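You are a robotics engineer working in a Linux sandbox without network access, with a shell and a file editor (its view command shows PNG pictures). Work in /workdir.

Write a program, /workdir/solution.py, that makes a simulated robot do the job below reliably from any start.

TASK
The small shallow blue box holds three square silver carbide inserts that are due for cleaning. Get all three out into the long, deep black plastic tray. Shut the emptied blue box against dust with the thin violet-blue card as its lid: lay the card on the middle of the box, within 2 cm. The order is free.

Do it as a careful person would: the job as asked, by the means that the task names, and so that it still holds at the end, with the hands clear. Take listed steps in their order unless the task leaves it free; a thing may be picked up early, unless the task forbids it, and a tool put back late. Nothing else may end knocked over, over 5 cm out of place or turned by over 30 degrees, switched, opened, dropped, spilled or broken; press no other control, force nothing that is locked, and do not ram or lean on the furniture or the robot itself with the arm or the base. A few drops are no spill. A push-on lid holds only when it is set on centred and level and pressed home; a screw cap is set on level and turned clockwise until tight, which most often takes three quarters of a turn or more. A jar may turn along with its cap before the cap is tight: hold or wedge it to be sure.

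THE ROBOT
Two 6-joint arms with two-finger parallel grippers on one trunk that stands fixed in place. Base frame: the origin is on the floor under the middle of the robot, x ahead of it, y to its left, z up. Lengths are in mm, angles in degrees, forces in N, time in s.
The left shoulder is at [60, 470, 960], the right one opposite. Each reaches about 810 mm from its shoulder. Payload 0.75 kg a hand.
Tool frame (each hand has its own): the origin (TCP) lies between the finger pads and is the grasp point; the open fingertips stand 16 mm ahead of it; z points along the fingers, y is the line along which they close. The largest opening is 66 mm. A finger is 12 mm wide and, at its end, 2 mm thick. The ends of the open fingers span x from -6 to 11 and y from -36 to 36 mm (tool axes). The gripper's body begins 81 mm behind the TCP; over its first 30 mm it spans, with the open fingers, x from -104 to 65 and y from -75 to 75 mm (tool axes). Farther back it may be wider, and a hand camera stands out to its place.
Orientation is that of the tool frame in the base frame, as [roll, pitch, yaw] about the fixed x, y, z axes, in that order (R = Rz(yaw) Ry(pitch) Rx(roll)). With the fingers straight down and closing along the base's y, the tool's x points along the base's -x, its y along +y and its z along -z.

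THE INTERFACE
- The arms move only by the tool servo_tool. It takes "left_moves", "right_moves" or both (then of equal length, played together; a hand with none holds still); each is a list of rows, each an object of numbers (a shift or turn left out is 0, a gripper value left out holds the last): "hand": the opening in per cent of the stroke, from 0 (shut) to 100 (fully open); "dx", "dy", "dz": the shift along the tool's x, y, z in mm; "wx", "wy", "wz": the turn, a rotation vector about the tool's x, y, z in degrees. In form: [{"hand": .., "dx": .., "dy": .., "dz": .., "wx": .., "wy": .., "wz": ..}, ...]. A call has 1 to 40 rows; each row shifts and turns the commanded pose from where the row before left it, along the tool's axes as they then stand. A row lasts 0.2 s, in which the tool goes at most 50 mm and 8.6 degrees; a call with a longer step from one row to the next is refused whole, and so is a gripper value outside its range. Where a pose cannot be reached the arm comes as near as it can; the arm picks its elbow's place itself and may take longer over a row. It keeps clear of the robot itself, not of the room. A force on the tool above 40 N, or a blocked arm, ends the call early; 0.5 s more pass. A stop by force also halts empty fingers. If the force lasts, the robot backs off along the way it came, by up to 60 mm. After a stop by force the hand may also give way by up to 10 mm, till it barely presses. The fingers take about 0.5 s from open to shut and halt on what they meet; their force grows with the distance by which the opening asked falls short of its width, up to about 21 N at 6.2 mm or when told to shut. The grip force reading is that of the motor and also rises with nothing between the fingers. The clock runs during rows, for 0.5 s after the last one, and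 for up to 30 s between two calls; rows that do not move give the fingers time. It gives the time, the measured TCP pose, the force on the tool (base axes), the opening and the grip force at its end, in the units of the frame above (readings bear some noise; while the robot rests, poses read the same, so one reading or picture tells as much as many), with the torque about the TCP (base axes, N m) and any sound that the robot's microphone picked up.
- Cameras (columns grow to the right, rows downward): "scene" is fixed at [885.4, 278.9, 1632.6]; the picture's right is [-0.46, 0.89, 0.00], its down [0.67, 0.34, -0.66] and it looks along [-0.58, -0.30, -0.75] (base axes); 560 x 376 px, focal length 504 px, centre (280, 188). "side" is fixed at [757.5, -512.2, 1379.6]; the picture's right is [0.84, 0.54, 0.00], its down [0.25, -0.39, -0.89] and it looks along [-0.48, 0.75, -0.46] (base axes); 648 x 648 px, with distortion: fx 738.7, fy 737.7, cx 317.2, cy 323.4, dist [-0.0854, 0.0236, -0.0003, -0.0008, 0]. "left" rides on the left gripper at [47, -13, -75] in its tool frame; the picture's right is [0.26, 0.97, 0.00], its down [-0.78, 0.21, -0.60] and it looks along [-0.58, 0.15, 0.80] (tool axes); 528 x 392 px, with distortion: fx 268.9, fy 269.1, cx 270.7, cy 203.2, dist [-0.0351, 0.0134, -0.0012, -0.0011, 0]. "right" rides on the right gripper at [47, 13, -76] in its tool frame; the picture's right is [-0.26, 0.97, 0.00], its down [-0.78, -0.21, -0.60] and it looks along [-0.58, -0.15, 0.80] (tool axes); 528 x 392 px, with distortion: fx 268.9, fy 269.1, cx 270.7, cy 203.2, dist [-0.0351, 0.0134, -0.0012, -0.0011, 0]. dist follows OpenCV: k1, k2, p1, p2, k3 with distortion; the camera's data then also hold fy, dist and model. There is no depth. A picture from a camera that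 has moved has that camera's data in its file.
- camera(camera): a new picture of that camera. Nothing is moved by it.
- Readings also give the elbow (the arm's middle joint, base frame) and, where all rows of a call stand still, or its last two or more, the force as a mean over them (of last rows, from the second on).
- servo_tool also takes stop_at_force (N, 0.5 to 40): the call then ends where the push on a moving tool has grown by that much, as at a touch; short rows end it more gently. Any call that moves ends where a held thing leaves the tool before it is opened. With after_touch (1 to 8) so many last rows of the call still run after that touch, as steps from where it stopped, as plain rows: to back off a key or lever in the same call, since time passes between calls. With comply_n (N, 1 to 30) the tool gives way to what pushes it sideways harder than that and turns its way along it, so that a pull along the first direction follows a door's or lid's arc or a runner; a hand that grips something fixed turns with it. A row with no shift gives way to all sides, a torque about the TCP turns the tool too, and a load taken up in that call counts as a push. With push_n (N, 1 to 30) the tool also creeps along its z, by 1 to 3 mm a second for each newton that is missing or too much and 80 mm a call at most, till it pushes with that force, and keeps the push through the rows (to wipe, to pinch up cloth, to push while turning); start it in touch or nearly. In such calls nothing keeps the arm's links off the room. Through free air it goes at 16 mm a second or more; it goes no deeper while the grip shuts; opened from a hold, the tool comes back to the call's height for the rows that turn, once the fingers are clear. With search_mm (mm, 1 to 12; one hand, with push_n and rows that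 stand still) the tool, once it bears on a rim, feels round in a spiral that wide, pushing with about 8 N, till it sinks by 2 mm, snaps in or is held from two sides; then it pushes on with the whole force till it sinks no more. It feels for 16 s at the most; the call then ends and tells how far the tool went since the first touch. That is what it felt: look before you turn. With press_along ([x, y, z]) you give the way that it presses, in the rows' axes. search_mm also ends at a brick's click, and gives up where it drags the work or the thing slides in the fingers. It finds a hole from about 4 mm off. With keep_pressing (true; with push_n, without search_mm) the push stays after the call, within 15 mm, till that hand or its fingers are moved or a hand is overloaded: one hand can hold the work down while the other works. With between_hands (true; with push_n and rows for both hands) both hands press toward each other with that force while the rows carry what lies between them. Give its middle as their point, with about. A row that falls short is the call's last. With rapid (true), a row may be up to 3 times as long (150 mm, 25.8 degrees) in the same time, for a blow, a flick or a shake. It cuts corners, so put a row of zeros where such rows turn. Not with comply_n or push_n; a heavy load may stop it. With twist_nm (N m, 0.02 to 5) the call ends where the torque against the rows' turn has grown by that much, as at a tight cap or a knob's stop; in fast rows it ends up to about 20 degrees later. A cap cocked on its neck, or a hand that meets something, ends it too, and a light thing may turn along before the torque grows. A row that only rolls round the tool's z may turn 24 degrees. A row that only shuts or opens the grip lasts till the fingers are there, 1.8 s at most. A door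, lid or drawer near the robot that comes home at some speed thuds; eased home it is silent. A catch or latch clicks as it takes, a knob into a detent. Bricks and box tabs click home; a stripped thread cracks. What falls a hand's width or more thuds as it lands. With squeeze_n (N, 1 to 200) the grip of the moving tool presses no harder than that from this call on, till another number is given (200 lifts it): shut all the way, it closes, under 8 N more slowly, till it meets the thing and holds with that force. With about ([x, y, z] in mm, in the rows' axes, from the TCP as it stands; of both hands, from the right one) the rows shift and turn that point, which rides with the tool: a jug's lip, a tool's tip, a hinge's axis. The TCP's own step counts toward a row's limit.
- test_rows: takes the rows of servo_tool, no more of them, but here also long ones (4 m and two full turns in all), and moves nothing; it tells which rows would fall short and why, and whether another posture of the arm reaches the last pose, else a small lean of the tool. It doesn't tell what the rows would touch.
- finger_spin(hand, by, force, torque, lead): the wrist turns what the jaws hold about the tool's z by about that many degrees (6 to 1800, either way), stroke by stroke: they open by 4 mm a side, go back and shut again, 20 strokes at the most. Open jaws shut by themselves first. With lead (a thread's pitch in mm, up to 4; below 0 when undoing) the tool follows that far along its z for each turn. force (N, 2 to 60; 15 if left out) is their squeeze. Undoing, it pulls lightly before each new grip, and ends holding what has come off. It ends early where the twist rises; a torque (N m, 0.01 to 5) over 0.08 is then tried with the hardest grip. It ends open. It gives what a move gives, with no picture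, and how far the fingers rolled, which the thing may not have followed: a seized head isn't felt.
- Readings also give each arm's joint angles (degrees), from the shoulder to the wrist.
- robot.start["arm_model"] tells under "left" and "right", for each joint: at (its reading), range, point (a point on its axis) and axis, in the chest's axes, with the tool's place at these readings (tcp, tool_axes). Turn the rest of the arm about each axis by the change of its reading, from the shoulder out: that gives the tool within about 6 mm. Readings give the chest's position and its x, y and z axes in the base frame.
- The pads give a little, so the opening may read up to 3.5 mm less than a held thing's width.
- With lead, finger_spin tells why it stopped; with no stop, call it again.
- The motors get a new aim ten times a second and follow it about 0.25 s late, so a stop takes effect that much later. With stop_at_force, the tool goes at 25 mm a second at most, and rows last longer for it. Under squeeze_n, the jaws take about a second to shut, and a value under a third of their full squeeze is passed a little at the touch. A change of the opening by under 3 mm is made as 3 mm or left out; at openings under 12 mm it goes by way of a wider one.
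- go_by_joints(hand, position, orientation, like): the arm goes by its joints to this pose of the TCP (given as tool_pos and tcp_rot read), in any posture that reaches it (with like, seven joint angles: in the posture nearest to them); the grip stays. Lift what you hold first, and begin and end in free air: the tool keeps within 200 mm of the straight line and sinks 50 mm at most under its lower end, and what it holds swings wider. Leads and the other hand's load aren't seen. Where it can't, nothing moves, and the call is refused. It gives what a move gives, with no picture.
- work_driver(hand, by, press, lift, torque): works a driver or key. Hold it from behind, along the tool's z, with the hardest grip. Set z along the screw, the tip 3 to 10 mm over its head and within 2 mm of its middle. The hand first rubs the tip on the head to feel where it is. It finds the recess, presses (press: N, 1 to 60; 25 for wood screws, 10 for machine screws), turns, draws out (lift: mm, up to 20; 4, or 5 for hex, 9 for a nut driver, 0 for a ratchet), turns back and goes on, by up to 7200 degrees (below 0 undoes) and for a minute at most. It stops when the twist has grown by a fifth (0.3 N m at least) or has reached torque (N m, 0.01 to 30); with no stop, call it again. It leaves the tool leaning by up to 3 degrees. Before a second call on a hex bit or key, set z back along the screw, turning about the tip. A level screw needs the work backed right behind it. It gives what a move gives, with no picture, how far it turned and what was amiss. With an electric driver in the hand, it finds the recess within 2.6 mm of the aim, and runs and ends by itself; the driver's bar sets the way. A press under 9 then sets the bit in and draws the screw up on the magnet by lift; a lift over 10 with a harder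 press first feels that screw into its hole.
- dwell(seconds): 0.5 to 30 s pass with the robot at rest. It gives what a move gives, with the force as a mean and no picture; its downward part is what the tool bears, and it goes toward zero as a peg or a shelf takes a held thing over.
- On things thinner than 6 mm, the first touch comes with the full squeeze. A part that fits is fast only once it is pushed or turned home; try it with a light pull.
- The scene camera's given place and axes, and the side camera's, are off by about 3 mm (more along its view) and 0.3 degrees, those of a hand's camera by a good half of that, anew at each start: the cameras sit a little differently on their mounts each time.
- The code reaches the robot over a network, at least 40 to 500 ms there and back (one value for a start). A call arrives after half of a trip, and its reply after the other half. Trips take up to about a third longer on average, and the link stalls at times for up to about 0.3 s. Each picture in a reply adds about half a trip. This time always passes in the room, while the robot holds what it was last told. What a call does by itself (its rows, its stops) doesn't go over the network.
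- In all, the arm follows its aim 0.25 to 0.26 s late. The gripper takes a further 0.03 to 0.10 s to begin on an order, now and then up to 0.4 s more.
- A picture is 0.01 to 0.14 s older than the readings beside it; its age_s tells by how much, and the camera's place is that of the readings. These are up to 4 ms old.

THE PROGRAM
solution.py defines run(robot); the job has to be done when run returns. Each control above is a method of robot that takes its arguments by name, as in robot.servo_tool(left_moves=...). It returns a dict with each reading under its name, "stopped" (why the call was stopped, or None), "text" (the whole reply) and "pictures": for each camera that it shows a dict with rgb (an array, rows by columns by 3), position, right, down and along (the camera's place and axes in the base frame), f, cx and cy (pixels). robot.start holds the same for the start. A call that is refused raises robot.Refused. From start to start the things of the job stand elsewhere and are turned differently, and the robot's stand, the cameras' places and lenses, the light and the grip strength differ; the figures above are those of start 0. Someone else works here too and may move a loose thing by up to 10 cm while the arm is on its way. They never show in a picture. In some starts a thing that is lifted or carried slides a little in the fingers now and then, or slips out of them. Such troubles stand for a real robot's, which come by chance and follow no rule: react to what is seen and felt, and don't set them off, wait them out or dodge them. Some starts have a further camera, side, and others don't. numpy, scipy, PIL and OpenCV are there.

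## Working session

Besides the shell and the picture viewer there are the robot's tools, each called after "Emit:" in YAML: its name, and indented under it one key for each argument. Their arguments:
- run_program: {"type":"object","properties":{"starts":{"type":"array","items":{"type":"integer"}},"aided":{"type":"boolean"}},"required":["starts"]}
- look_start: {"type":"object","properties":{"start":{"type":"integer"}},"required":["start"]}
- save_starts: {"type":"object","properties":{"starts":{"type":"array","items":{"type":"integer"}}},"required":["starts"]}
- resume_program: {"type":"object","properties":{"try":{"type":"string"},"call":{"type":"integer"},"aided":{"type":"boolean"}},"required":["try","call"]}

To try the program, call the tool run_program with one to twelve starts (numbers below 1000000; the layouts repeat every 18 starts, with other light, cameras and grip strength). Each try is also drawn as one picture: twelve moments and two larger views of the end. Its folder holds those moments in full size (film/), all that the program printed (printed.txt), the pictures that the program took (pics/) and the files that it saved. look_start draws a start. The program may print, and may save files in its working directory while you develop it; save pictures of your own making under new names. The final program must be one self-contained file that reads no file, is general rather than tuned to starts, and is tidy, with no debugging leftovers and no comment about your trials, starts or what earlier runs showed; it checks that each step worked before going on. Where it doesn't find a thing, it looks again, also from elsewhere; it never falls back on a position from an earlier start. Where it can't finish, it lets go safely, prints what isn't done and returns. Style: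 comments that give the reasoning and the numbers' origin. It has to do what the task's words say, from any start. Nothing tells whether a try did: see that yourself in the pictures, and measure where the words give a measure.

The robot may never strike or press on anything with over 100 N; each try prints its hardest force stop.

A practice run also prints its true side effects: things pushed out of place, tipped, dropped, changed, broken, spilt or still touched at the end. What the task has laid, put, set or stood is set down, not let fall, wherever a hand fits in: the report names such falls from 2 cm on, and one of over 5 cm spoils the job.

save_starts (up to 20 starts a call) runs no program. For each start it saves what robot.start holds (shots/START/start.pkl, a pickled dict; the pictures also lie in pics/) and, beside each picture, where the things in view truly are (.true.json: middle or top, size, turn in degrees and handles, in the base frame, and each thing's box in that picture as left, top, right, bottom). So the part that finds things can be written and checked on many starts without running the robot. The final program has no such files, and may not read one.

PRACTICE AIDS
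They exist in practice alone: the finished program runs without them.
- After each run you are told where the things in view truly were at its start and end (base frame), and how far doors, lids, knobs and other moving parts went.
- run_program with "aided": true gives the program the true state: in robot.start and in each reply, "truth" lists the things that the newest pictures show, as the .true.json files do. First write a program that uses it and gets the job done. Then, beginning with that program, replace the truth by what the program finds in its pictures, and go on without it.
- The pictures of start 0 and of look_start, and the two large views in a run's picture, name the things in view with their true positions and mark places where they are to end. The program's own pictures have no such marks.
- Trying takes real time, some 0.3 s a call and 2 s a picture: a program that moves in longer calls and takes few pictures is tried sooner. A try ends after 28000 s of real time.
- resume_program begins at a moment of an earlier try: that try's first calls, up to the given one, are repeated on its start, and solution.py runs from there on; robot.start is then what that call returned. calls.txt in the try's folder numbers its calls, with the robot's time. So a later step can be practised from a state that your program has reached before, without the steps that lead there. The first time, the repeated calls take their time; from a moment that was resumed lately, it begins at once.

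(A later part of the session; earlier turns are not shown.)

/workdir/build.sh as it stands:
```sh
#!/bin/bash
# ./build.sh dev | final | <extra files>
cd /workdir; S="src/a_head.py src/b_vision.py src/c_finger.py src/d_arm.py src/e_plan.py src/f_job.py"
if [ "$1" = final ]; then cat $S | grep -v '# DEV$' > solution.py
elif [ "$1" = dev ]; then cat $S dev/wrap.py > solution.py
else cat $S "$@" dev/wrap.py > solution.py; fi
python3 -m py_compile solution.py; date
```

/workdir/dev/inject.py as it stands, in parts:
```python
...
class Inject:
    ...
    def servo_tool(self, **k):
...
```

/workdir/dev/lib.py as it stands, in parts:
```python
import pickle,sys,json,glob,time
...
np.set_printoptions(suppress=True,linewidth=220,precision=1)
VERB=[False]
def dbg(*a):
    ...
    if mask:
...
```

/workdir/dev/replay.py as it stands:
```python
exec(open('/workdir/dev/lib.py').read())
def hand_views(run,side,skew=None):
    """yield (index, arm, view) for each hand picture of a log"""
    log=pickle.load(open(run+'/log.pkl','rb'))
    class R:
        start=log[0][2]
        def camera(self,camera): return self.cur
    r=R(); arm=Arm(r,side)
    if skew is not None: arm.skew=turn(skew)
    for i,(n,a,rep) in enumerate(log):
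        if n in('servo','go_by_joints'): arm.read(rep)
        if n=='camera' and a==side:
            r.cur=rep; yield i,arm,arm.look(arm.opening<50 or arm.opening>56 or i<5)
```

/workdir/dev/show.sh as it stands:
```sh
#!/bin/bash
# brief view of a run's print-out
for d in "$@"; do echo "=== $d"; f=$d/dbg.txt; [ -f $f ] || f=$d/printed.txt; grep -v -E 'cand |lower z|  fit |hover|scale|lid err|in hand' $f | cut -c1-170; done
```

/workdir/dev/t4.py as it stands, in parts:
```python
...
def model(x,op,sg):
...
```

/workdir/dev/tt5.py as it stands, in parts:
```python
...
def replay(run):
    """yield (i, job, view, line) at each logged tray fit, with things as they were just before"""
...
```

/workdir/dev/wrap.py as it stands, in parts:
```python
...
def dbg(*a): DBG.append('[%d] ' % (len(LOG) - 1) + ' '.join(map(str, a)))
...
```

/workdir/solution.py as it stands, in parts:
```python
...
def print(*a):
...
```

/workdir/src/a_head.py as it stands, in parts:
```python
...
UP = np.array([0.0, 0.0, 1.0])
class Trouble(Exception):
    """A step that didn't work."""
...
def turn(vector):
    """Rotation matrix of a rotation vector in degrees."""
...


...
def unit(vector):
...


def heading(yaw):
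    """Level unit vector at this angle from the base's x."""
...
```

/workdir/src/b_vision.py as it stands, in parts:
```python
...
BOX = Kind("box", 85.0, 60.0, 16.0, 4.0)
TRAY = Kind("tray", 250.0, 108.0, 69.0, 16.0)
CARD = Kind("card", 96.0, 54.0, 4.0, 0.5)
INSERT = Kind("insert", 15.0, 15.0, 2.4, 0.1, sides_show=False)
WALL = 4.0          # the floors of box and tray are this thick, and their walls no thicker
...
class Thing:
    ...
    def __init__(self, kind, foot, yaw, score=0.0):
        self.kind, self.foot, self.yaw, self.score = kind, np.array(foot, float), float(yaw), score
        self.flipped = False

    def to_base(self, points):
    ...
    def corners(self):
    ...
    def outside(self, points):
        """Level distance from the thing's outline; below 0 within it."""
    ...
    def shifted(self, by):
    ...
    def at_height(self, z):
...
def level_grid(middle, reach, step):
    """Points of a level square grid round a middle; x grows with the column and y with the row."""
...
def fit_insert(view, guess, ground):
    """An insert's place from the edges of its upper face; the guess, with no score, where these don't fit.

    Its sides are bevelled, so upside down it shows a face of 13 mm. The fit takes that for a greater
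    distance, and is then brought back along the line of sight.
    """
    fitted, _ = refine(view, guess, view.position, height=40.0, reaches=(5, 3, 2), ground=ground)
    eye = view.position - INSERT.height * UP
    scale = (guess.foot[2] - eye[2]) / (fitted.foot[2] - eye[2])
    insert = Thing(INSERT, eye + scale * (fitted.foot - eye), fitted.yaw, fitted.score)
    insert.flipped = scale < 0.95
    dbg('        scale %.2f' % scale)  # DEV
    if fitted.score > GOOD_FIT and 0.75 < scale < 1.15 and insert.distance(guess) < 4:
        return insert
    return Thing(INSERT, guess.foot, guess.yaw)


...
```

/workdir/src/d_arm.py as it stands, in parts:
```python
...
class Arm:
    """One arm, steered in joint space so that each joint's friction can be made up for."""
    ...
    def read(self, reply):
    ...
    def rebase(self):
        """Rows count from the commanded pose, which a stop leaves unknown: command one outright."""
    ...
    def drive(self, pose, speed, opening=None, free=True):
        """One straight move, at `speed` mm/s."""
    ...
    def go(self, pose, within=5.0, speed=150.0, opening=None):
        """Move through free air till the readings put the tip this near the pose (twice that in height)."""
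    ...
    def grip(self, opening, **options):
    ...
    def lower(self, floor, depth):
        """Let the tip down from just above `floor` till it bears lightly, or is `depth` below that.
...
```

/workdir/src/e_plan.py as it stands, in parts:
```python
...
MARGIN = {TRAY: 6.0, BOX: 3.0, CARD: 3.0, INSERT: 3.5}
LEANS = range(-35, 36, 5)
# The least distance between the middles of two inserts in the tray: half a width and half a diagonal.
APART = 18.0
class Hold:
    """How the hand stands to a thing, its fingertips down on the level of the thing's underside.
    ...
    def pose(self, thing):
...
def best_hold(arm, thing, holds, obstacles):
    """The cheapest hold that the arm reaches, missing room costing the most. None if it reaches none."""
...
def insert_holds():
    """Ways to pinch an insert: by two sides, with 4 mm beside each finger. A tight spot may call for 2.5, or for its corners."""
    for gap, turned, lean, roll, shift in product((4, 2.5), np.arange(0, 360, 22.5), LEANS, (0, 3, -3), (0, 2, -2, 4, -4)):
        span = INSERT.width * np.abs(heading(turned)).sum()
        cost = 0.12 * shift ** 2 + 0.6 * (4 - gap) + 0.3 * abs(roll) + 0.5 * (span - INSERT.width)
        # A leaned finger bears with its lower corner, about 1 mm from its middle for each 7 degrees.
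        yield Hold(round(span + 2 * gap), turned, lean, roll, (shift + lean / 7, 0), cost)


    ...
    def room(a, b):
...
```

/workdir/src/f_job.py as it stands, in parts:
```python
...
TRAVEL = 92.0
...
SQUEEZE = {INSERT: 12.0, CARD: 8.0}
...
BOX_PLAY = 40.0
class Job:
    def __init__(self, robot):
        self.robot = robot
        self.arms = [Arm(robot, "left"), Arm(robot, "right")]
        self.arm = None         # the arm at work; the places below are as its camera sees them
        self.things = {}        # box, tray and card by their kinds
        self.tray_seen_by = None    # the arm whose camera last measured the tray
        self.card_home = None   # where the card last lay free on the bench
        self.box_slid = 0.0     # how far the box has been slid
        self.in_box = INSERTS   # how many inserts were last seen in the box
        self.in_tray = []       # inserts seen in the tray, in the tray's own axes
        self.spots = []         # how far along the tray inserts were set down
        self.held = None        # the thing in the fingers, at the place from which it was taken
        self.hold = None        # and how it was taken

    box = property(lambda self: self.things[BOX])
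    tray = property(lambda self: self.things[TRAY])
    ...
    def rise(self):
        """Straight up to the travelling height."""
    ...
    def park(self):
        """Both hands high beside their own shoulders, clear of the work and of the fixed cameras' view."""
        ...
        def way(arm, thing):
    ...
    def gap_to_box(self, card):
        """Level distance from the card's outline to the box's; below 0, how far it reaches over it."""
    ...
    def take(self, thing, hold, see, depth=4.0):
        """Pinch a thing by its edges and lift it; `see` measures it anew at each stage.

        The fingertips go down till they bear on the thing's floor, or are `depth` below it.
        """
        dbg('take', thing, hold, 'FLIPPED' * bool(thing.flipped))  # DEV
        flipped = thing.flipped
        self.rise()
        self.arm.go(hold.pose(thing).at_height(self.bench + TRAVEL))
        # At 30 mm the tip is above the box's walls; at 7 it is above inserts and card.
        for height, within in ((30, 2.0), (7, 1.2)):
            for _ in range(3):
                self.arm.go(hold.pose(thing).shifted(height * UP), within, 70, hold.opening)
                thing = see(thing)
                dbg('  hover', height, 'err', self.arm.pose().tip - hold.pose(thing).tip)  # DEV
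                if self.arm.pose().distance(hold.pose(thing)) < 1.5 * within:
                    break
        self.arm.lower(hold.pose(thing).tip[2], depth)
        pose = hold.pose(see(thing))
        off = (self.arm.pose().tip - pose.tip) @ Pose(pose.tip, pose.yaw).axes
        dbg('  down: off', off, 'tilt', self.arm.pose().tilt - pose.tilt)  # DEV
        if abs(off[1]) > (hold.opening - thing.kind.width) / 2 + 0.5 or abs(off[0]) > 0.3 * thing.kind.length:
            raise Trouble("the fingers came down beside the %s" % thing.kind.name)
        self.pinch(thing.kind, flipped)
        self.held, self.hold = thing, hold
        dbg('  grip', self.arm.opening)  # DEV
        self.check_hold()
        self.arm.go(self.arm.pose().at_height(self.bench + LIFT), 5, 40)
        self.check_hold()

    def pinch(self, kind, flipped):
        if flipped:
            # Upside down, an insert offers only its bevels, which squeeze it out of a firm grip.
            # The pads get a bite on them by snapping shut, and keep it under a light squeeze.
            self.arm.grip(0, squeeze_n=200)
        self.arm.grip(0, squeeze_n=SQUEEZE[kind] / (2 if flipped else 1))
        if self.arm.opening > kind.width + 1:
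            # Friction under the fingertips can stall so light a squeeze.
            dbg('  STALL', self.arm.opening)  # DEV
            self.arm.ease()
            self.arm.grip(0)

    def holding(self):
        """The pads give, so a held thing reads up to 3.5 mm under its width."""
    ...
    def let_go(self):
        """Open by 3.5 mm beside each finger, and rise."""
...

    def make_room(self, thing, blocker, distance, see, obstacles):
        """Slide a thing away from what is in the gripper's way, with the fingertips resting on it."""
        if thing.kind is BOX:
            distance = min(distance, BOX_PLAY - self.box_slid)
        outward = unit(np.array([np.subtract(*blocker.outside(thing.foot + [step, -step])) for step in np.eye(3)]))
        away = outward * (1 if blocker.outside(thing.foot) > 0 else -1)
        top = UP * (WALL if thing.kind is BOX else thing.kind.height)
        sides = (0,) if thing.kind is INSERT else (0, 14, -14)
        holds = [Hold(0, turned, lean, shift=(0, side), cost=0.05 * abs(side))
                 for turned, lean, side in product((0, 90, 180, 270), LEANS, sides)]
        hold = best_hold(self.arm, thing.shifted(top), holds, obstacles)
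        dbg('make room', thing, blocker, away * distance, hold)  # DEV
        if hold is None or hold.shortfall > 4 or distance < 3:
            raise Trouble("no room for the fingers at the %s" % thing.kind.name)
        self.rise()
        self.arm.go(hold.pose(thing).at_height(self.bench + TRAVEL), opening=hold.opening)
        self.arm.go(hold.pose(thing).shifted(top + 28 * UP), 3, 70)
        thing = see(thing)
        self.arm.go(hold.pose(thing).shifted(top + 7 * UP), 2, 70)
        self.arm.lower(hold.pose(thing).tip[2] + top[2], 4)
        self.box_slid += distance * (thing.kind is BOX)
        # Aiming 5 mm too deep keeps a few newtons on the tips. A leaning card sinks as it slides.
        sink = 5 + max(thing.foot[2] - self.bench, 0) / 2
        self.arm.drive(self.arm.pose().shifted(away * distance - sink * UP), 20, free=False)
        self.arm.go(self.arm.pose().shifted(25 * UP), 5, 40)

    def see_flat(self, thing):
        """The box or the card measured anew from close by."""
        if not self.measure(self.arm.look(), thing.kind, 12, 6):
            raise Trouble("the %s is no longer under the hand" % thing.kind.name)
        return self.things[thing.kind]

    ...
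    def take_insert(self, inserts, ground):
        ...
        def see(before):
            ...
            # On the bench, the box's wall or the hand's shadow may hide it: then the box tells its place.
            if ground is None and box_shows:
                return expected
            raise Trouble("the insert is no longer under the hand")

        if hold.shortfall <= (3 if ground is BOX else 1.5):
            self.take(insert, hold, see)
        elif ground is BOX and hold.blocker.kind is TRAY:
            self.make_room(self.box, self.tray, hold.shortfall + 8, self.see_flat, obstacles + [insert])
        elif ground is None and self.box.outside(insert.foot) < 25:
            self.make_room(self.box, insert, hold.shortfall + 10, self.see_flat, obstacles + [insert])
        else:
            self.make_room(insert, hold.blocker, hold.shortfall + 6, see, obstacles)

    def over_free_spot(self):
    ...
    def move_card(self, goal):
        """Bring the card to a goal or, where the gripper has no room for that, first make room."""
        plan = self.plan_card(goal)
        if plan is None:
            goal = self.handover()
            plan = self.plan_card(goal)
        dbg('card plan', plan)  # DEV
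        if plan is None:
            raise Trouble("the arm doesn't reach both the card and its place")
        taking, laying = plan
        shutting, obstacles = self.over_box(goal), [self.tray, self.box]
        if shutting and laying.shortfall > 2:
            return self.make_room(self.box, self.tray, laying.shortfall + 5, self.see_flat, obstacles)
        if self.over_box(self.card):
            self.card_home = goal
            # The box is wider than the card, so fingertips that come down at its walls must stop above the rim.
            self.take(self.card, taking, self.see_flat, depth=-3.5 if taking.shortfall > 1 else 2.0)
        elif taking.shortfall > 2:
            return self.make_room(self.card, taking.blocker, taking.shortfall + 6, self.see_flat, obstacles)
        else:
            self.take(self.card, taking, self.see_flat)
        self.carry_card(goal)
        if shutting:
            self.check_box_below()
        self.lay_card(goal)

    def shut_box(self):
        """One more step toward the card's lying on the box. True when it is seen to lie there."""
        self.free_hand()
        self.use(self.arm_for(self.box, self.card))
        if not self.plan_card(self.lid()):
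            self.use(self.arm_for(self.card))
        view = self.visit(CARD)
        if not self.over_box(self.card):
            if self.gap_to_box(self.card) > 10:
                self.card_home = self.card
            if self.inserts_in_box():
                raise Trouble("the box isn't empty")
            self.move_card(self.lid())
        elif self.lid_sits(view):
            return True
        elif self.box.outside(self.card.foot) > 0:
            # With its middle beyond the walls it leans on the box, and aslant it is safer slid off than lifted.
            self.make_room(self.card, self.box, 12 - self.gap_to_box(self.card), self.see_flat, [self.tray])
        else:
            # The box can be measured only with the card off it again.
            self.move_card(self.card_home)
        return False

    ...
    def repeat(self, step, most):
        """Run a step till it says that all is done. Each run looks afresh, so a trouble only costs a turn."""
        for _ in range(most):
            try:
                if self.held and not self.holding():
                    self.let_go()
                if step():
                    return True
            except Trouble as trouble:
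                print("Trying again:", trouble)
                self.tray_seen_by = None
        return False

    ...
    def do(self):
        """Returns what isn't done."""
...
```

```bash
cd /workdir && cp -r src dev/src_018 && python3 - <<'E'
import re
def sub(f,a,b):
    s=open(f).read(); assert s.count(a)==1,(f,a,s.count(a)); open(f,'w').write(s.replace(a,b))
V,P,J='src/b_vision.py','src/e_plan.py','src/f_job.py'
sub(V,"        self.flipped = False\n","")
sub(V,"    insert.flipped = scale < 0.95\n","")
sub(P,'''    """Ways to pinch an insert: by two sides, with 4 mm beside each finger. A tight spot may call for 2.5, or for its corners."""
    for gap, turned, lean, roll, shift in product((4, 2.5), np.arange(0, 360, 22.5), LEANS, (0, 3, -3), (0, 2, -2, 4, -4)):
        span = INSERT.width * np.abs(heading(turned)).sum()
        cost = 0.12 * shift ** 2 + 0.6 * (4 - gap) + 0.3 * abs(roll) + 0.5 * (span - INSERT.width)
        # A leaned finger bears with its lower corner, about 1 mm from its middle for each 7 degrees.
        yield Hold(round(span + 2 * gap), turned, lean, roll, (shift + lean / 7, 0), cost)
''','''    """Ways to pinch an insert by two sides, with 4 mm beside each finger or, in a tight spot, 2.5."""
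    for gap, turned, lean, roll, shift in product((4, 2.5), (0, 90, 180, 270), LEANS, (0, 3, -3), (0, 2, -2, 4, -4)):
        cost = 0.12 * shift ** 2 + 0.6 * (4 - gap) + 0.3 * abs(roll)
        # A leaned finger bears with its lower corner, about 1 mm from its middle for each 7 degrees.
        yield Hold(INSERT.width + 2 * gap, turned, lean, roll, (shift + lean / 7, 0), cost)


def sliding_holds(kind):
    """Ways to rest the shut fingertips on a thing, up to a quarter of its width off its middle."""
    shifts = kind.width * np.array([0, 0.24, -0.24])
    for turned, lean, along, side in product(range(0, 360, 45 if kind is INSERT else 90), LEANS, shifts, shifts):
        yield Hold(0, turned, lean, shift=(along + lean / 7, side), cost=3 * np.hypot(along, side) / kind.width)


def away_from(blocker, thing, distance):
    """The shift that takes a thing straight away from another."""
    return distance * unit(np.array([np.subtract(*blocker.outside(thing.foot + [step, -step])) for step in np.eye(3)]))


def way_out(arm, insert, obstacles, least_x):
    """A short, clear, straight shift that gives a hemmed-in insert the room to be pinched at any heading."""
    shifts = level_grid(np.zeros(3), 80, 4).reshape(-1, 3)
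    paths = insert.foot + np.linspace(0, shifts, 20)
    cost = 0.1 * np.linalg.norm(shifts, axis=1) + 0.04 * np.linalg.norm(paths[-1] - arm.chain.shoulder, axis=1)
    for other in obstacles:
        gaps = other.outside(paths)
        if gaps[0, 0] < 0:
            gaps = -gaps - WALL
        cost += np.maximum(ROOM[other.kind] - gaps[-1], 0)
        # On the way it keeps half its diagonal from each thing, or at least comes no nearer.
        cost[gaps.min(0) < min(gaps[0, 0] - 0.5, 0.7 * INSERT.width)] = np.inf
    cost[paths[-1, :, 0] < min(least_x, insert.foot[0])] = np.inf
    return shifts[cost.argmin()]
''')
sub(P,'''LEANS = range(-35, 36, 5)
''','''# From an insert's middle, how far the open fingers extend at each thing's height, that margin included.
ROOM = {TRAY: 45.0, BOX: 28.0, CARD: 20.0, INSERT: 20.0}
LEANS = range(-35, 36, 5)
''')
s=open(J).read()
a=s.index("    def make_room(self, thing"); b=s.index("    def see_flat")
s=s[:a]+'''    def slide(self, thing, by, see, obstacles):
        """Shift a thing with the fingertips resting on it, to make room. False if they have no room even for that."""
        top = UP * (WALL if thing.kind is BOX else thing.kind.height)
        hold = best_hold(self.arm, thing.shifted(top), sliding_holds(thing.kind), obstacles)
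        dbg('slide', thing, by, hold)  # DEV
        if hold is None or hold.shortfall > 3 or np.linalg.norm(by) < 3:
            return False
        self.rise()
        self.arm.go(hold.pose(thing).at_height(self.bench + TRAVEL), opening=hold.opening)
        self.arm.go(hold.pose(thing).shifted(top + 28 * UP), 3, 70)
        thing = see(thing)
        self.arm.go(hold.pose(thing).shifted(top + 7 * UP), 2, 70)
        self.arm.lower(hold.pose(thing).tip[2] + top[2], 4)
        # Aiming 5 mm too deep keeps a few newtons on the tips. A leaning card sinks as it slides.
        sink = 5 + max(thing.foot[2] - self.bench, 0) / 2
        self.arm.drive(self.arm.pose().shifted(by - sink * UP), 20, free=False)
        self.arm.go(self.arm.pose().shifted(25 * UP), 5, 40)
        return True

    def make_room(self, thing, blocker, distance, obstacles):
        """Slide the box or the card away from what is in the gripper's way."""
        if thing.kind is BOX:
            distance = min(distance, BOX_PLAY - self.box_slid)
        if not self.slide(thing, away_from(blocker, thing, distance), self.see_flat, obstacles):
            raise Trouble("no room for the fingers at the %s" % thing.kind.name)
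        self.box_slid += distance * (thing.kind is BOX)

'''+s[b:]
open(J,'w').write(s)
sub(J,'''            self.make_room(self.box, self.tray, hold.shortfall + 8, self.see_flat, obstacles + [insert])
        elif ground is None and self.box.outside(insert.foot) < 25:
            self.make_room(self.box, insert, hold.shortfall + 10, self.see_flat, obstacles + [insert])
        else:
            self.make_room(insert, hold.blocker, hold.shortfall + 6, see, obstacles)
''','''            self.make_room(self.box, self.tray, hold.shortfall + 8, obstacles + [insert])
        # The bench's front edge isn't known, but it is nearer than the box's middle.
        elif not self.slide(insert, way_out(self.arm, insert, obstacles, self.box.foot[0]), see, obstacles):
            self.make_room(self.box, self.tray if ground else insert, 15, obstacles + [insert])
''')
sub(J,"laying.shortfall + 5, self.see_flat, obstacles)","laying.shortfall + 5, obstacles)")
sub(J,"taking.shortfall + 6, self.see_flat, obstacles)","taking.shortfall + 6, obstacles)")
sub(J,"12 - self.gap_to_box(self.card), self.see_flat, [self.tray])","12 - self.gap_to_box(self.card), [self.tray])")
sub(J,'''        dbg('take', thing, hold, 'FLIPPED' * bool(thing.flipped))  # DEV
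        flipped = thing.flipped
''','''        dbg('take', thing, hold)  # DEV
''')
sub(J,"self.pinch(thing.kind, flipped)","self.pinch(thing.kind)")
sub(J,'''    def pinch(self, kind, flipped):
        if flipped:
            # Upside down, an insert offers only its bevels, which squeeze it out of a firm grip.
            # The pads get a bite on them by snapping shut, and keep it under a light squeeze.
            self.arm.grip(0, squeeze_n=200)
        self.arm.grip(0, squeeze_n=SQUEEZE[kind] / (2 if flipped else 1))
''','''    def pinch(self, kind):
        wary = kind is INSERT and self.slipped
        if wary:
            # A fallen insert may lie upside down and offer only its bevels, which squeeze it out of a firm
            # grip. The pads get a bite on them by snapping shut, and keep it under a light squeeze.
            self.arm.grip(0, squeeze_n=200)
        self.arm.grip(0, squeeze_n=SQUEEZE[kind] / (2 if wary else 1))
''')
sub(J,'''                if self.held and not self.holding():
                    self.let_go()
''','''                if self.held and not self.holding():
                    self.slipped = True
                    self.let_go()
''')
sub(J,'''        self.hold = None        # and how it was taken
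''','''        self.hold = None        # and how it was taken
        self.slipped = False    # whether anything has left the fingers unasked
''')
E
grep -n "slipped\|flipped" src/*.py; ./build.sh dev; sed -n 125,135p runs/018_start18/calls.txt | cut -c1-120;  sed -n 185,192p runs/018_start18/calls.txt | cut -c1-120
```

```text
src/f_job.py:38:        self.slipped = False    # whether anything has left the fingers unasked
src/f_job.py:238:        wary = kind is INSERT and self.slipped
src/f_job.py:331:        """Look for an insert that has slipped onto the bench, round the box and the tray."""
src/f_job.py:435:            # One that has slipped may lie in the tray, where the next mustn't be set on it, or on the bench.
src/f_job.py:600:                    self.slipped = True
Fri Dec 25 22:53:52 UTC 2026
125 179.2 s camera
126 181.8 s servo_tool
127 181.8 s camera
128 184.0 s servo_tool
129 184.1 s camera
130 186.5 s servo_tool
131 186.6 s camera
132 188.3 s servo_tool
133 188.3 s camera
134 193.2 s servo_tool
135 195.1 s servo_tool
185 256.5 s camera
186 258.1 s servo_tool
187 259.5 s servo_tool
188 261.1 s servo_tool
189 262.6 s servo_tool
190 264.0 s servo_tool
191 266.0 s servo_tool
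192 270.4 s servo_tool
```

```bash
cd /workdir && ls dev; grep -n "MODEL" runs/016_start13/solution.py | cut -c1-200; python3 - <<'E'
import pickle
a=pickle.load(open('runs/018_start18/log.pkl','rb'))[0][2]; b=pickle.load(open('runs/014_start13/log.pkl','rb'))[0][2]
print(a['arm_model']==b['arm_model']); print(a['arm_model']['left']['at'],b['arm_model']['left']['at'])
E
```

```text
aims.py
base.py
col.py
exp.py
exp1.py
exp2.py
exp3.py
exp4.py
grips.py
injcard.py
inject.py
kin.py
lags.py
lay.py
lib.py
lifts.py
model13.py
mont.py
near.py
pic.py
reach.py
replay.py
show.sh
src_018
state.py
t1.py
t2.py
t3.py
t4.py
tau.py
texts.py
ti.py
tl.py
tlid.py
tp2.py
tplan.py
ts.py
tt1.py
tt2.py
tt3.py
tt4.py
tt5.py
tv1.py
tv2.py
wrap.py
1582:MODEL = {'left': {'at': [49.15, 2.94, 0.0, 65.52, 0.18, 112.11, 49.07], 'range': [[-175.0, 175.0], [-104.0, 70.0], [0.0, 0.0], [2.0, 178.0], [-175.0, 175.0], [-105.0, 126.0], [-175.0, 175.0]], 'p
1588:        self.start = dict(robot.servo_tool(left_moves=[{'dx': 0.0}])); self.start.setdefault('arm_model', MODEL)
False
[48.96, -1.08, 0.0, 76.61, 0.11, 105.04, 48.91] [49.15, 2.94, 0.0, 65.52, 0.18, 112.11, 49.07]
```

```bash
cd /workdir && cat > dev/resume.py <<'E'


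# ---- practice only: carry on from a moment of an earlier try
class Resumed:
    def __init__(self, robot):
        self._r = robot; self.Refused = robot.Refused
        self.start = dict(robot.servo_tool(left_moves=[{'dx': 0.0}])); self.start.setdefault('arm_model', MODEL)
        self.start['pictures'] = dict.fromkeys(CAMS)
    def __getattr__(self, name): return getattr(self._r, name)

def run(robot):
    J = Job(Resumed(robot))
    for a in J.arms: a.rebase()
    J.arm = min(J.arms, key=lambda a: a.tcp[2]); J.rise(); J.park(); J.arm = None
    J.slipped = True
    if NO_CARD: J.shut_box = lambda: True
    print('undone', J.do())
NO_CARD = True
E
cat > dev/mkres.sh <<'E'
#!/bin/bash
# mkres.sh run [extra files]: build a resume program for that run
cd /workdir; python3 - "$1" <<'P'
import pickle,sys
s=pickle.load(open(sys.argv[1]+'/log.pkl','rb'))[0][2]
open('dev/model.py','w').write('\nMODEL = %r\nCAMS = %r\n'%(s['arm_model'],list(s['pictures'])))
P
shift; ./build.sh dev/model.py dev/resume.py "$@"
E
chmod +x dev/mkres.sh; dev/mkres.sh runs/018_start18
```

```text
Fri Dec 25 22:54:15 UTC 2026
```

Emit:
resume_program:
  try: "018_start18"
  call: 130

```text
start 18: the program ran to its end; ended at 465 s after 197 calls; force stops 1, the hardest at 40 N; side effects: none; picture: runs/019_start18/film.png
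truly, at the start (base frame, mm): carbide insert middle [440.0, 6.0, 885.0], turned -90.0 degrees; green wet grinder trough middle [560.0, 30.0, 914.0], turned 0.0 degrees; carbide insert middle [445.0, 45.0, 885.0], turned -90.0 degrees; carbide insert middle [440.0, 30.0, 885.0], turned -90.0 degrees; diamond hone card middle [528.0, 228.0, 882.0], turned -90.0 degrees; insert tray middle [440.0, 30.0, 888.0], turned -90.0 degrees; beech blank middle [474.0, -230.0, 900.0], turned -85.0 degrees; wax tin lid middle [604.0, -250.0, 916.0], turned -90.0 degrees; wax tin middle [604.0, -250.0, 899.0], turned -90.0 degrees
truly, at the end (base frame, mm): carbide insert middle [594.0, 76.0, 885.0], turned 84.0 degrees; green wet grinder trough middle [571.0, 5.0, 914.0], turned 1.0 degrees; carbide insert middle [486.0, 80.0, 881.0], turned -51.0 degrees; carbide insert middle [581.0, 61.0, 885.0], turned -88.0 degrees; diamond hone card middle [528.0, 228.0, 882.0], turned -90.0 degrees; insert tray middle [438.0, 25.0, 888.0], turned -90.0 degrees; beech blank middle [474.0, -230.0, 900.0], turned -85.0 degrees; wax tin lid middle [604.0, -250.0, 916.0], turned -90.0 degrees
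[97] Trying again: a move didn't finish: stopped in row 4 (left hand): the force on the tool passed its limit at 40
[135] Trying again: a move didn't finish: stopped in row 5 (left hand): the held thing left the tool; the commanded 
[182] Trying again: no free spot in the tray is within reach
[182] Trying again: no free spot in the tray is within reach
[182] Trying again: no free spot in the tray is within reach
[182] Trying again: no free spot in the tray is within reach
[182] Trying again: no free spot in the tray is within reach
[182] Trying again: no free spot in the tray is within reach
[182] Trying again: no free spot in the tray is within reach
[182] Trying again: no free spot in the tray is within reach
[182] Trying again: no free spot in the tray is within reach
[182] Trying again: no free spot in the tray is within reach
[182] Trying again: no free spot in the tray is within reach
[182] Trying again: no free spot in the tray is within reach
[182] Trying again: no free spot in the tray is within reach
[182] Trying again: no free spot in the tray is within reach
[182] Trying again: no free spot in the tray is within reach
[182] Trying again: no free spot in the tray is within reach
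[182] Trying again: no free spot in the tray is within reach
[182] Trying again: no free spot in the tray is within reach
[197] undone ['only 2 of the 3 inserts were seen in the tray']
```

```bash
cd /workdir && dev/show.sh runs/019_start18 | grep -v 'in tray' | uniq | awk '!s[$0]++' | cut -c1-200; sed -n '/slide insert/,/STOPPED/p' runs/019_start18/dbg.txt | head -30 | cut -c1-150
```

```text
=== runs/019_start18
[6] survey tray at (558.0, 25.2, 880.0), turned -88.5 0.9
[6] survey box at (438.0, 22.0, 880.0), turned -91.5 0.86
[6] survey card at (525.6, 225.0, 880.0), turned -88.5 0.78
[12]     tray tray at (561.4, 36.4, 879.3), turned -89.6 0.93 wrong 0.05
[17]     tray tray at (561.2, 36.5, 880.0), turned -89.7 0.93 wrong 0.05
[19]     tray tray at (562.7, 30.9, 880.0), turned -89.4 0.85 wrong 0.04
[21]     tray tray at (560.2, 31.5, 880.0), turned -90.3 0.93 wrong 0.07
[23]     tray tray at (561.4, 36.5, 880.0), turned -89.7 0.93 wrong 0.04
[28]     tray tray at (561.5, 36.9, 880.0), turned -89.7 0.82 wrong 0.10
[28] take insert at (486.2, 84.2, 880.6), turned 38.5 hold(op 20 turn 270 lean 35 roll 3 shift [3. 0.] up 0 cost 7.1 short 0.6 tray)
[30]    DESYNC [0.4 2.4 1.1 0.5 0.7 0.8]
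[32]    DESYNC [0.8 2.4 1.4 0.4 1.  0.8]
[34]    DESYNC [0.8 2.4 1.3 0.7 1.1 0.6]
[36]    DESYNC [0.8 2.5 1.3 0.6 1.1 0.7]
[38]    DESYNC [0.7 2.5 1.3 0.7 0.8 0.3]
[41]    DESYNC [0.5 3.1 1.  0.2 0.6 0.5]
[43]    DESYNC [0.5 3.1 0.9 0.4 1.5 0.4]
[45]    DESYNC [0.5 3.1 1.1 0.3 1.  0.8]
[47]    DESYNC [0.5 3.1 1.2 0.1 1.  0.9]
[49]    DESYNC [0.5 3.  1.2 0.6 0.9 0.6]
[52]    DESYNC [ 0.5  3.1  1.1 -0.   0.9  0.8]
[54]    DESYNC [ 0.5  3.2  1.  -0.2  1.1  1.1]
[56]    DESYNC [0.4 3.2 1.1 0.5 0.9 0.5]
[58]    DESYNC [0.4 3.2 1.  0.3 1.1 0.7]
[60]    DESYNC [0.4 3.2 1.1 0.2 0.9 0.9]
[63]    DESYNC [0.4 5.  1.3 0.4 1.  0.5]
[65]    DESYNC [0.3 5.  1.3 0.3 1.8 0.6]
[67]    DESYNC [0.4 5.  1.4 0.3 1.5 0.8]
[69]    DESYNC [0.3 5.  1.3 0.5 1.8 0.6]
[71]    DESYNC [0.4 4.9 1.5 0.3 1.4 0.8]
[74]    DESYNC [0.3 5.  1.5 0.4 1.5 1. ]
[76]    DESYNC [0.3 5.  1.5 0.2 1.5 1. ]
[78]    DESYNC [0.3 4.9 1.7 0.6 1.2 0.5]
[80]    DESYNC [0.3 4.9 1.4 0.2 1.7 0.9]
[82]    DESYNC [0.3 4.9 1.7 0.  1.3 1.1]
[85]    DESYNC [0.3 4.9 1.6 0.4 1.4 0.8]
[87]    DESYNC [0.2 4.9 1.5 0.6 1.6 0.6]
[89]    DESYNC [0.3 4.9 1.6 0.3 1.5 0.9]
[91]    DESYNC [0.3 4.8 1.7 0.2 1.2 1.2]
[93]    DESYNC [0.1 4.8 1.6 1.  1.5 0.1]
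[96]    STOPPED 96 stopped in row 4 (left hand): the force on the tool passed its limit at 40 N (the readings are from after the stop); the commanded pose is now the meas
[97] Trying again: a move didn't finish: stopped in row 4 (left hand): the force on the tool passed its limit at 40 N (the readings are from after the stop); the commande
[102]     tray tray at (572.3, 15.5, 879.8), turned -88.8 0.92 wrong 0.06
[106]     tray tray at (573.4, 14.2, 879.8), turned -88.7 0.93 wrong 0.05
[108]     tray tray at (575.8, 15.3, 879.8), turned -88.5 0.82 wrong 0.04
[110]     tray tray at (571.3, 10.6, 879.8), turned -88.8 0.94 wrong 0.09
[112]     tray tray at (572.3, 13.3, 879.8), turned -88.7 0.94 wrong 0.05
[116]     tray tray at (571.0, 14.6, 879.8), turned -88.7 1.00 wrong 0.11
[116] take insert at (486.8, 84.6, 880.3), turned 37.7 hold(op 20 turn 270 lean 30 roll 0 shift [2.3 0. ] up 0 cost 4.4 short 0.0 None)
[131]   down: off [-0.9 -0.7 -3.7] tilt [ 0.  -0.4  0. ]
[133]   grip 13.8
[134]    STOPPED 134 stopped in row 5 (left hand): the held thing left the tool; the commanded pose is now the measured one
[135] Trying again: a move didn't finish: stopped in row 5 (left hand): the held thing left the tool; the commanded pose is now the measured one
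[142]     tray tray at (574.3, 13.0, 880.4), turned -89.2 0.94 wrong 0.06
[146]     tray tray at (574.7, 13.3, 880.5), turned -89.1 0.93 wrong 0.05
[148]     tray tray at (577.9, 15.4, 880.5), turned -89.0 0.81 wrong 0.04
[150]     tray tray at (574.2, 10.2, 880.5), turned -89.2 0.95 wrong 0.10
[152]     tray tray at (575.5, 13.2, 880.5), turned -89.1 0.93 wrong 0.05
[156]     tray tray at (573.7, 15.3, 880.5), turned -89.1 1.00 wrong 0.11
[156] take insert at (487.9, 84.6, 879.7), turned 38.7 hold(op 20 turn 270 lean 25 roll 0 shift [1.6 0. ] up 0 cost 3.9 short 0.2 tray)
[178]   down: off [ 1.9 -2.1 -3.3] tilt [ 0.2 -0.   0. ]
[180]   grip 13.9
[182] drop hold(op 22 turn 0 lean 30 roll 20 shift [-30.  -18.7] up 8 cost 68.6 short 10.2 tray) [591.9  45.6 894.7]
[182] Trying again: no free spot in the tray is within reach
[197] undone ['only 2 of the 3 inserts were seen in the tray']
```

```bash
cd /workdir && sed -n '/\[28\] take/,/\[64\]/p' runs/019_start18/dbg.txt | grep -E 'hover|take' | cut -c1-150; python3 - <<'E'
exec(open('/workdir/dev/replay.py').read())
log=pickle.load(open('runs/019_start18/log.pkl','rb'))
class R: start=dict(log[1][2]); 
exec(open('dev/model.py').read()); R.start['arm_model']=MODEL
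a=Arm(R,'left'); a.skew=turn([0.7,-2.3,0])
for i in list(range(28,44))+[63,65,85,93,94,95,96]:
    n,k,r=log[i]
    if n=='camera': continue
    a.read(r); p=a.pose(); print(i,n,p.tip,round(p.yaw),p.tilt,r['left_ft_force'],r['left_wrist_torque'],r['left_joint angles'])
E
ls runs/019_start18/film
```

```text
[28] take insert at (486.2, 84.2, 880.6), turned 38.5 hold(op 20 turn 270 lean 35 roll 3 shift [3. 0.] up 0 cost 7.1 short 0.6 tray)
[40]   hover 30 err [ 8.3  0.7 71.2]
[51]   hover 30 err [ 9.7 -1.  71.3]
[62]   hover 30 err [ 9.1 -1.  71.3]
[73]   hover 7 err [12.8 -5.6 71.1]
[84]   hover 7 err [12.9 -5.9 71. ]
[95]   hover 7 err [13.  -6.5 71.1]
[116] take insert at (486.8, 84.6, 880.3), turned 37.7 hold(op 20 turn 270 lean 30 roll 0 shift [2.3 0. ] up 0 cost 4.4 short 0.0 None)
[119]   hover 30 err [-1.3 -0.4 32. ]
[123]   hover 7 err [0.2 0.9 4.8]
[156] take insert at (487.9, 84.6, 879.7), turned 38.7 hold(op 20 turn 270 lean 25 roll 0 shift [1.6 0. ] up 0 cost 3.9 short 0.2 tray)
[161]   hover 30 err [-0.3  1.6 31.8]
[167]   hover 7 err [-1.5  1.   6. ]
[169]   hover 7 err [0.3 0.6 7.1]
29 servo [487.9  83.1 970.4] -52 [-24.7 -24.1   0. ] [15.1, -13.9, 1.9] [0.27, 0.18, -0.11] [40.4, 21.3, 0.0, 82.0, 6.8, 43.7, 165.5]
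30 servo [498.8  80.3 948.8] -53 [-27.6 -28.3   0. ] [7.0, -2.5, 24.7] [0.36, -0.18, 0.04] [40.0, 22.1, 0.0, 87.2, 8.0, 32.7, 162.9]
31 go_by_joints [500.5  82.5 949.2] -53 [-27.2 -28.3   0. ] [-1.7, 2.7, 2.9] [0.08, -0.11, 0.0] [39.8, 22.2, 0.0, 87.0, 7.5, 33.0, 162.8]
32 servo [500.9  82.9 949.7] -52 [-27.3 -28.2   0. ] [0.0, 5.7, 22.7] [-0.01, -0.59, 0.0] [39.7, 22.1, 0.0, 87.0, 8.0, 33.1, 163.0]
33 go_by_joints [501.1  83.2 949.8] -52 [-27.2 -28.2   0. ] [-6.8, 4.9, 1.7] [-0.2, -0.36, 0.05] [39.6, 22.2, 0.0, 86.9, 7.8, 33.3, 163.1]
34 servo [500.7  83.  949.5] -52 [-27.3 -28.3   0. ] [9.4, -2.4, 27.8] [0.46, -0.27, 0.0] [39.7, 22.1, 0.0, 87.1, 7.9, 33.0, 162.9]
35 go_by_joints [500.9  83.3 949.7] -52 [-27.2 -28.2   0. ] [-6.5, 4.6, 1.1] [-0.2, -0.34, 0.03] [39.7, 22.1, 0.0, 87.0, 7.8, 33.3, 162.9]
36 servo [500.4  82.9 949.6] -52 [-27.3 -28.3   0. ] [4.3, 1.2, 23.5] [-0.01, -0.76, -0.04] [39.7, 22.0, 0.0, 87.2, 7.9, 33.0, 163.0]
37 go_by_joints [500.6  83.2 949.8] -52 [-27.2 -28.2   0. ] [-5.4, 4.3, 0.7] [-0.25, -0.33, 0.05] [39.7, 22.1, 0.0, 87.0, 7.8, 33.3, 163.1]
38 servo [499.7  82.9 949.7] -52 [-27.2 -28.1   0. ] [0.7, 3.8, 23.9] [0.16, -0.61, 0.05] [39.8, 22.1, 0.0, 87.0, 7.7, 33.4, 163.4]
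39 go_by_joints [499.6  83.3 949.8] -52 [-27.  -27.8   0. ] [-3.8, 3.4, 2.0] [-0.09, -0.18, 0.01] [39.7, 22.1, 0.0, 86.8, 7.7, 33.8, 163.3]
41 servo [501.9  81.3 949.6] -51 [-27.6 -28.9   0. ] [-1.0, 3.2, 27.8] [0.24, -0.07, 0.04] [39.9, 22.2, 0.0, 87.3, 7.4, 32.0, 164.5]
42 go_by_joints [501.9  81.5 949.6] -51 [-27.4 -28.8   0. ] [-6.1, 3.9, 1.5] [-0.17, -0.32, 0.01] [39.9, 22.2, 0.0, 87.1, 7.2, 32.3, 164.6]
43 servo [501.7  81.3 949.5] -51 [-27.5 -29.    0. ] [3.8, 0.3, 27.2] [0.37, -0.18, -0.02] [39.9, 22.1, 0.0, 87.3, 7.2, 32.0, 164.4]
63 servo [504.7  77.1 949.5] -52 [-29.5 -30.6   0. ] [-4.3, 6.3, 38.6] [0.4, -0.32, 0.07] [39.9, 22.2, 0.0, 88.5, 9.1, 28.3, 162.2]
65 servo [504.5  77.2 949.2] -53 [-29.3 -30.7   0. ] [-8.0, 8.5, 33.9] [0.17, -0.59, 0.03] [40.0, 22.2, 0.0, 88.5, 8.4, 28.5, 162.1]
85 servo [504.6  76.5 949.3] -53 [-29.4 -30.3   0. ] [-5.1, 6.8, 36.1] [0.35, -0.34, -0.05] [39.9, 22.4, 0.0, 88.1, 9.0, 28.8, 161.6]
93 servo [504.7  75.9 949. ] -53 [-29.3 -30.5   0. ] [-5.9, 7.6, 37.2] [0.41, -0.34, -0.05] [40.1, 22.4, 0.0, 88.1, 8.5, 28.8, 162.1]
94 go_by_joints [504.9  76.2 949.1] -53 [-29.2 -30.3   0. ] [-5.4, 4.2, 1.3] [-0.21, -0.39, 0.05] [40.0, 22.5, 0.0, 87.9, 8.5, 29.0, 162.0]
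96 servo [511.1  71.  949. ] -53 [-29.5 -31.1   0. ] [1.6, 0.0, 0.0] [0.05, 0.07, -0.04] [40.1, 23.7, 0.0, 86.4, 8.1, 28.5, 161.9]
00_0s.png
01_28s.png
02_54s.png
03_72s.png
04_96s.png
05_124s.png
06_156s.png
07_193s.png
08_242s.png
09_283s.png
10_353s.png
11_465s.png
```

View /workdir/runs/019_start18/film.png

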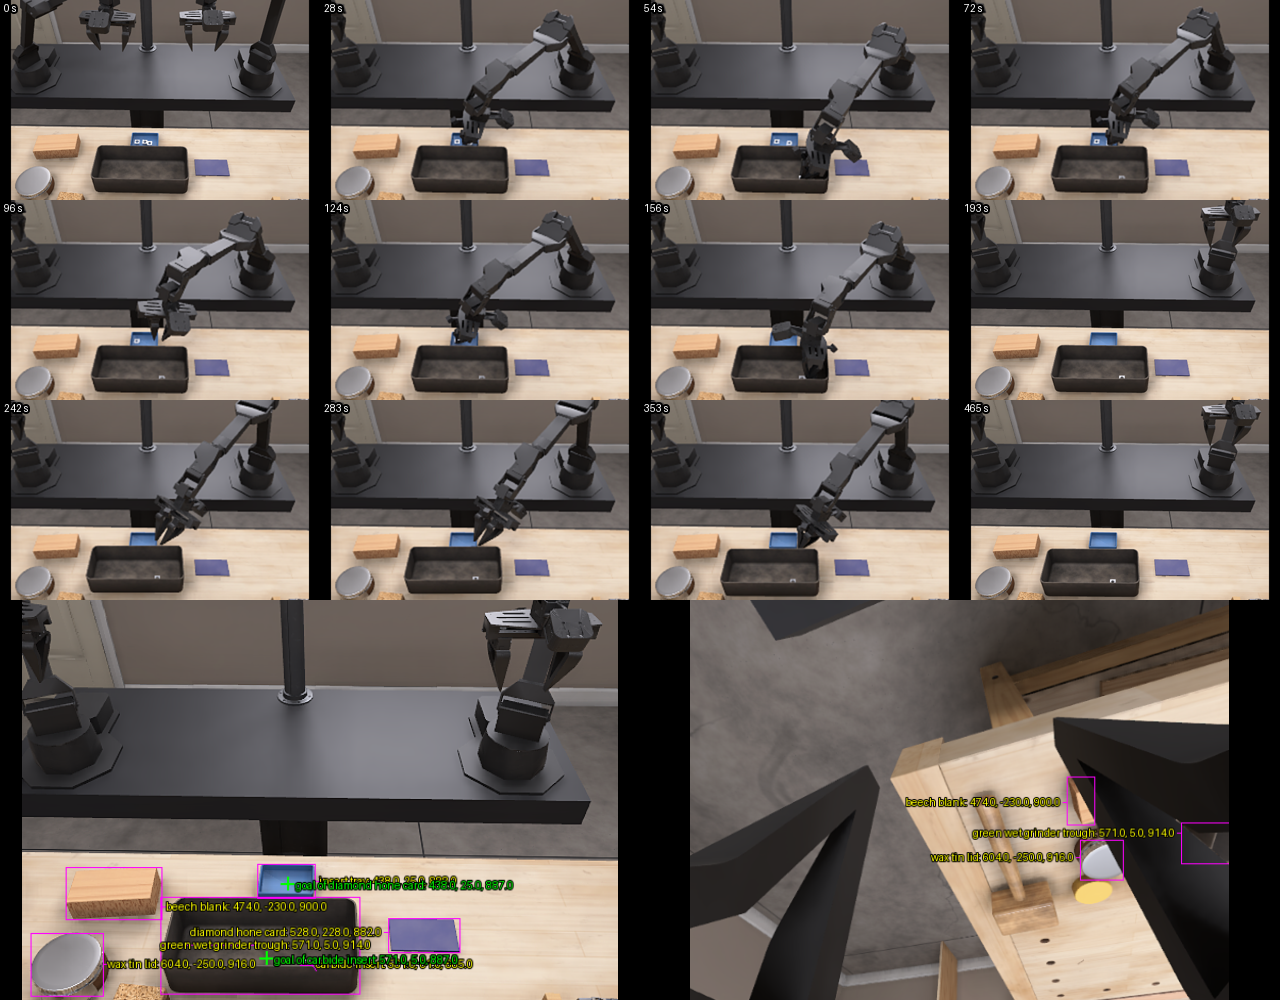

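```bash
cd /workdir && for d in runs/01[0-48]_*; do f=$d/dbg.txt; [ -f $f ] || f=$d/printed.txt; n=$(grep -c DESYNC $f); [ $n -gt 0 ] && { echo "== $d $n"; grep -B1 DESYNC $f | cut -c1-140 | head -6; }; done; grep -n "at_height\|\* UP)" src/f_job.py | cut -c1-150
```

```text
== runs/013_start16 3
[129]     in tray [insert at (531.2, -61.2, 881.5), turned 29.6] 1
[132]    DESYNC [ 0.3 -3.5  3.  -0.6 -1.7  0.7]
--
[141]       lower z-floor 1.2 [576.  -87.3] lag 1.08 0.96
[146]    DESYNC [-0.  -4.   1.9 -0.  -1.3 -0. ]
--
== runs/014_start16 3
[57] INJECT
[58]    DESYNC [-0.1 -1.2  3.  -0.4 -1.9  0.3]
--
[135]       lower z-floor -0.4 [ 583.4 -105.8] lag 0.94 0.94
[138]    DESYNC [-0.1  1.4 -9.5  0.6  7.4 -1.6]
--
== runs/018_start18 3
[354] Trying again: the insert isn't in the fingers
[357]    DESYNC [ 0.3 -3.6  2.4 -0.2 -1.7  0.3]
--
[466]     in tray [insert at (605.9, 104.1, 883.8), turned 75.8, insert at (593.7, 89.5, 883.8), turned -4.6] 2
[473]    DESYNC [-0.  -1.7 -2.4  0.   1.1 -0.1]
--
51:            self.arm.go(pose.at_height(self.bench + TRAVEL), 8, 80)
166:        fitted = fit_tray(view, self.tray.at_height(self.bench), self.arm.tcp)
215:        self.arm.go(hold.pose(thing).at_height(self.bench + TRAVEL))
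219:                self.arm.go(hold.pose(thing).shifted(height * UP), within, 70, hold.opening)
234:        self.arm.go(self.arm.pose().at_height(self.bench + LIFT), 5, 40)
262:        self.arm.go(self.arm.pose().shifted(20 * UP), 5, 40)
281:        self.arm.go(hold.pose(thing).at_height(self.bench + TRAVEL), opening=hold.opening)
282:        self.arm.go(hold.pose(thing).shifted(top + 28 * UP), 3, 70)
284:        self.arm.go(hold.pose(thing).shifted(top + 7 * UP), 2, 70)
288:        self.arm.drive(self.arm.pose().shifted(by - sink * UP), 20, free=False)
289:        self.arm.go(self.arm.pose().shifted(25 * UP), 5, 40)
388:            hold = best_hold(self.arm, self.tray.shifted(WALL * UP), holds, [self.tray])
392:            self.arm.go(hold.pose(self.tray).at_height(self.bench + TRAVEL), 4, 100)
403:            spot = hold.pose(self.tray.shifted(WALL * UP))
412:        spot = hold.pose(self.tray.shifted(WALL * UP))
417:                self.arm.go(spot.shifted(height * UP), 3, 70)
467:        box = self.box.at_height(self.card.foot[2] - (BOX.height / 2 if self.over_box(self.card) else 0))
496:        route = low_route(self.arm, start.at_height(low), end.at_height(low), points, self.tray)
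498:        for pose in route or [start.at_height(high), end.at_height(high), end.at_height(low)]:
507:            view.hide(self.card.at_height(self.arm.pose().tip[2]).corners(), 2)
518:            self.arm.go(pose.shifted(gap * UP), 1.5, 50)
591:        for stage in (pose.at_height(self.bench + TRAVEL), pose.shifted(30 * UP), pose.shifted(8 * UP)):
```

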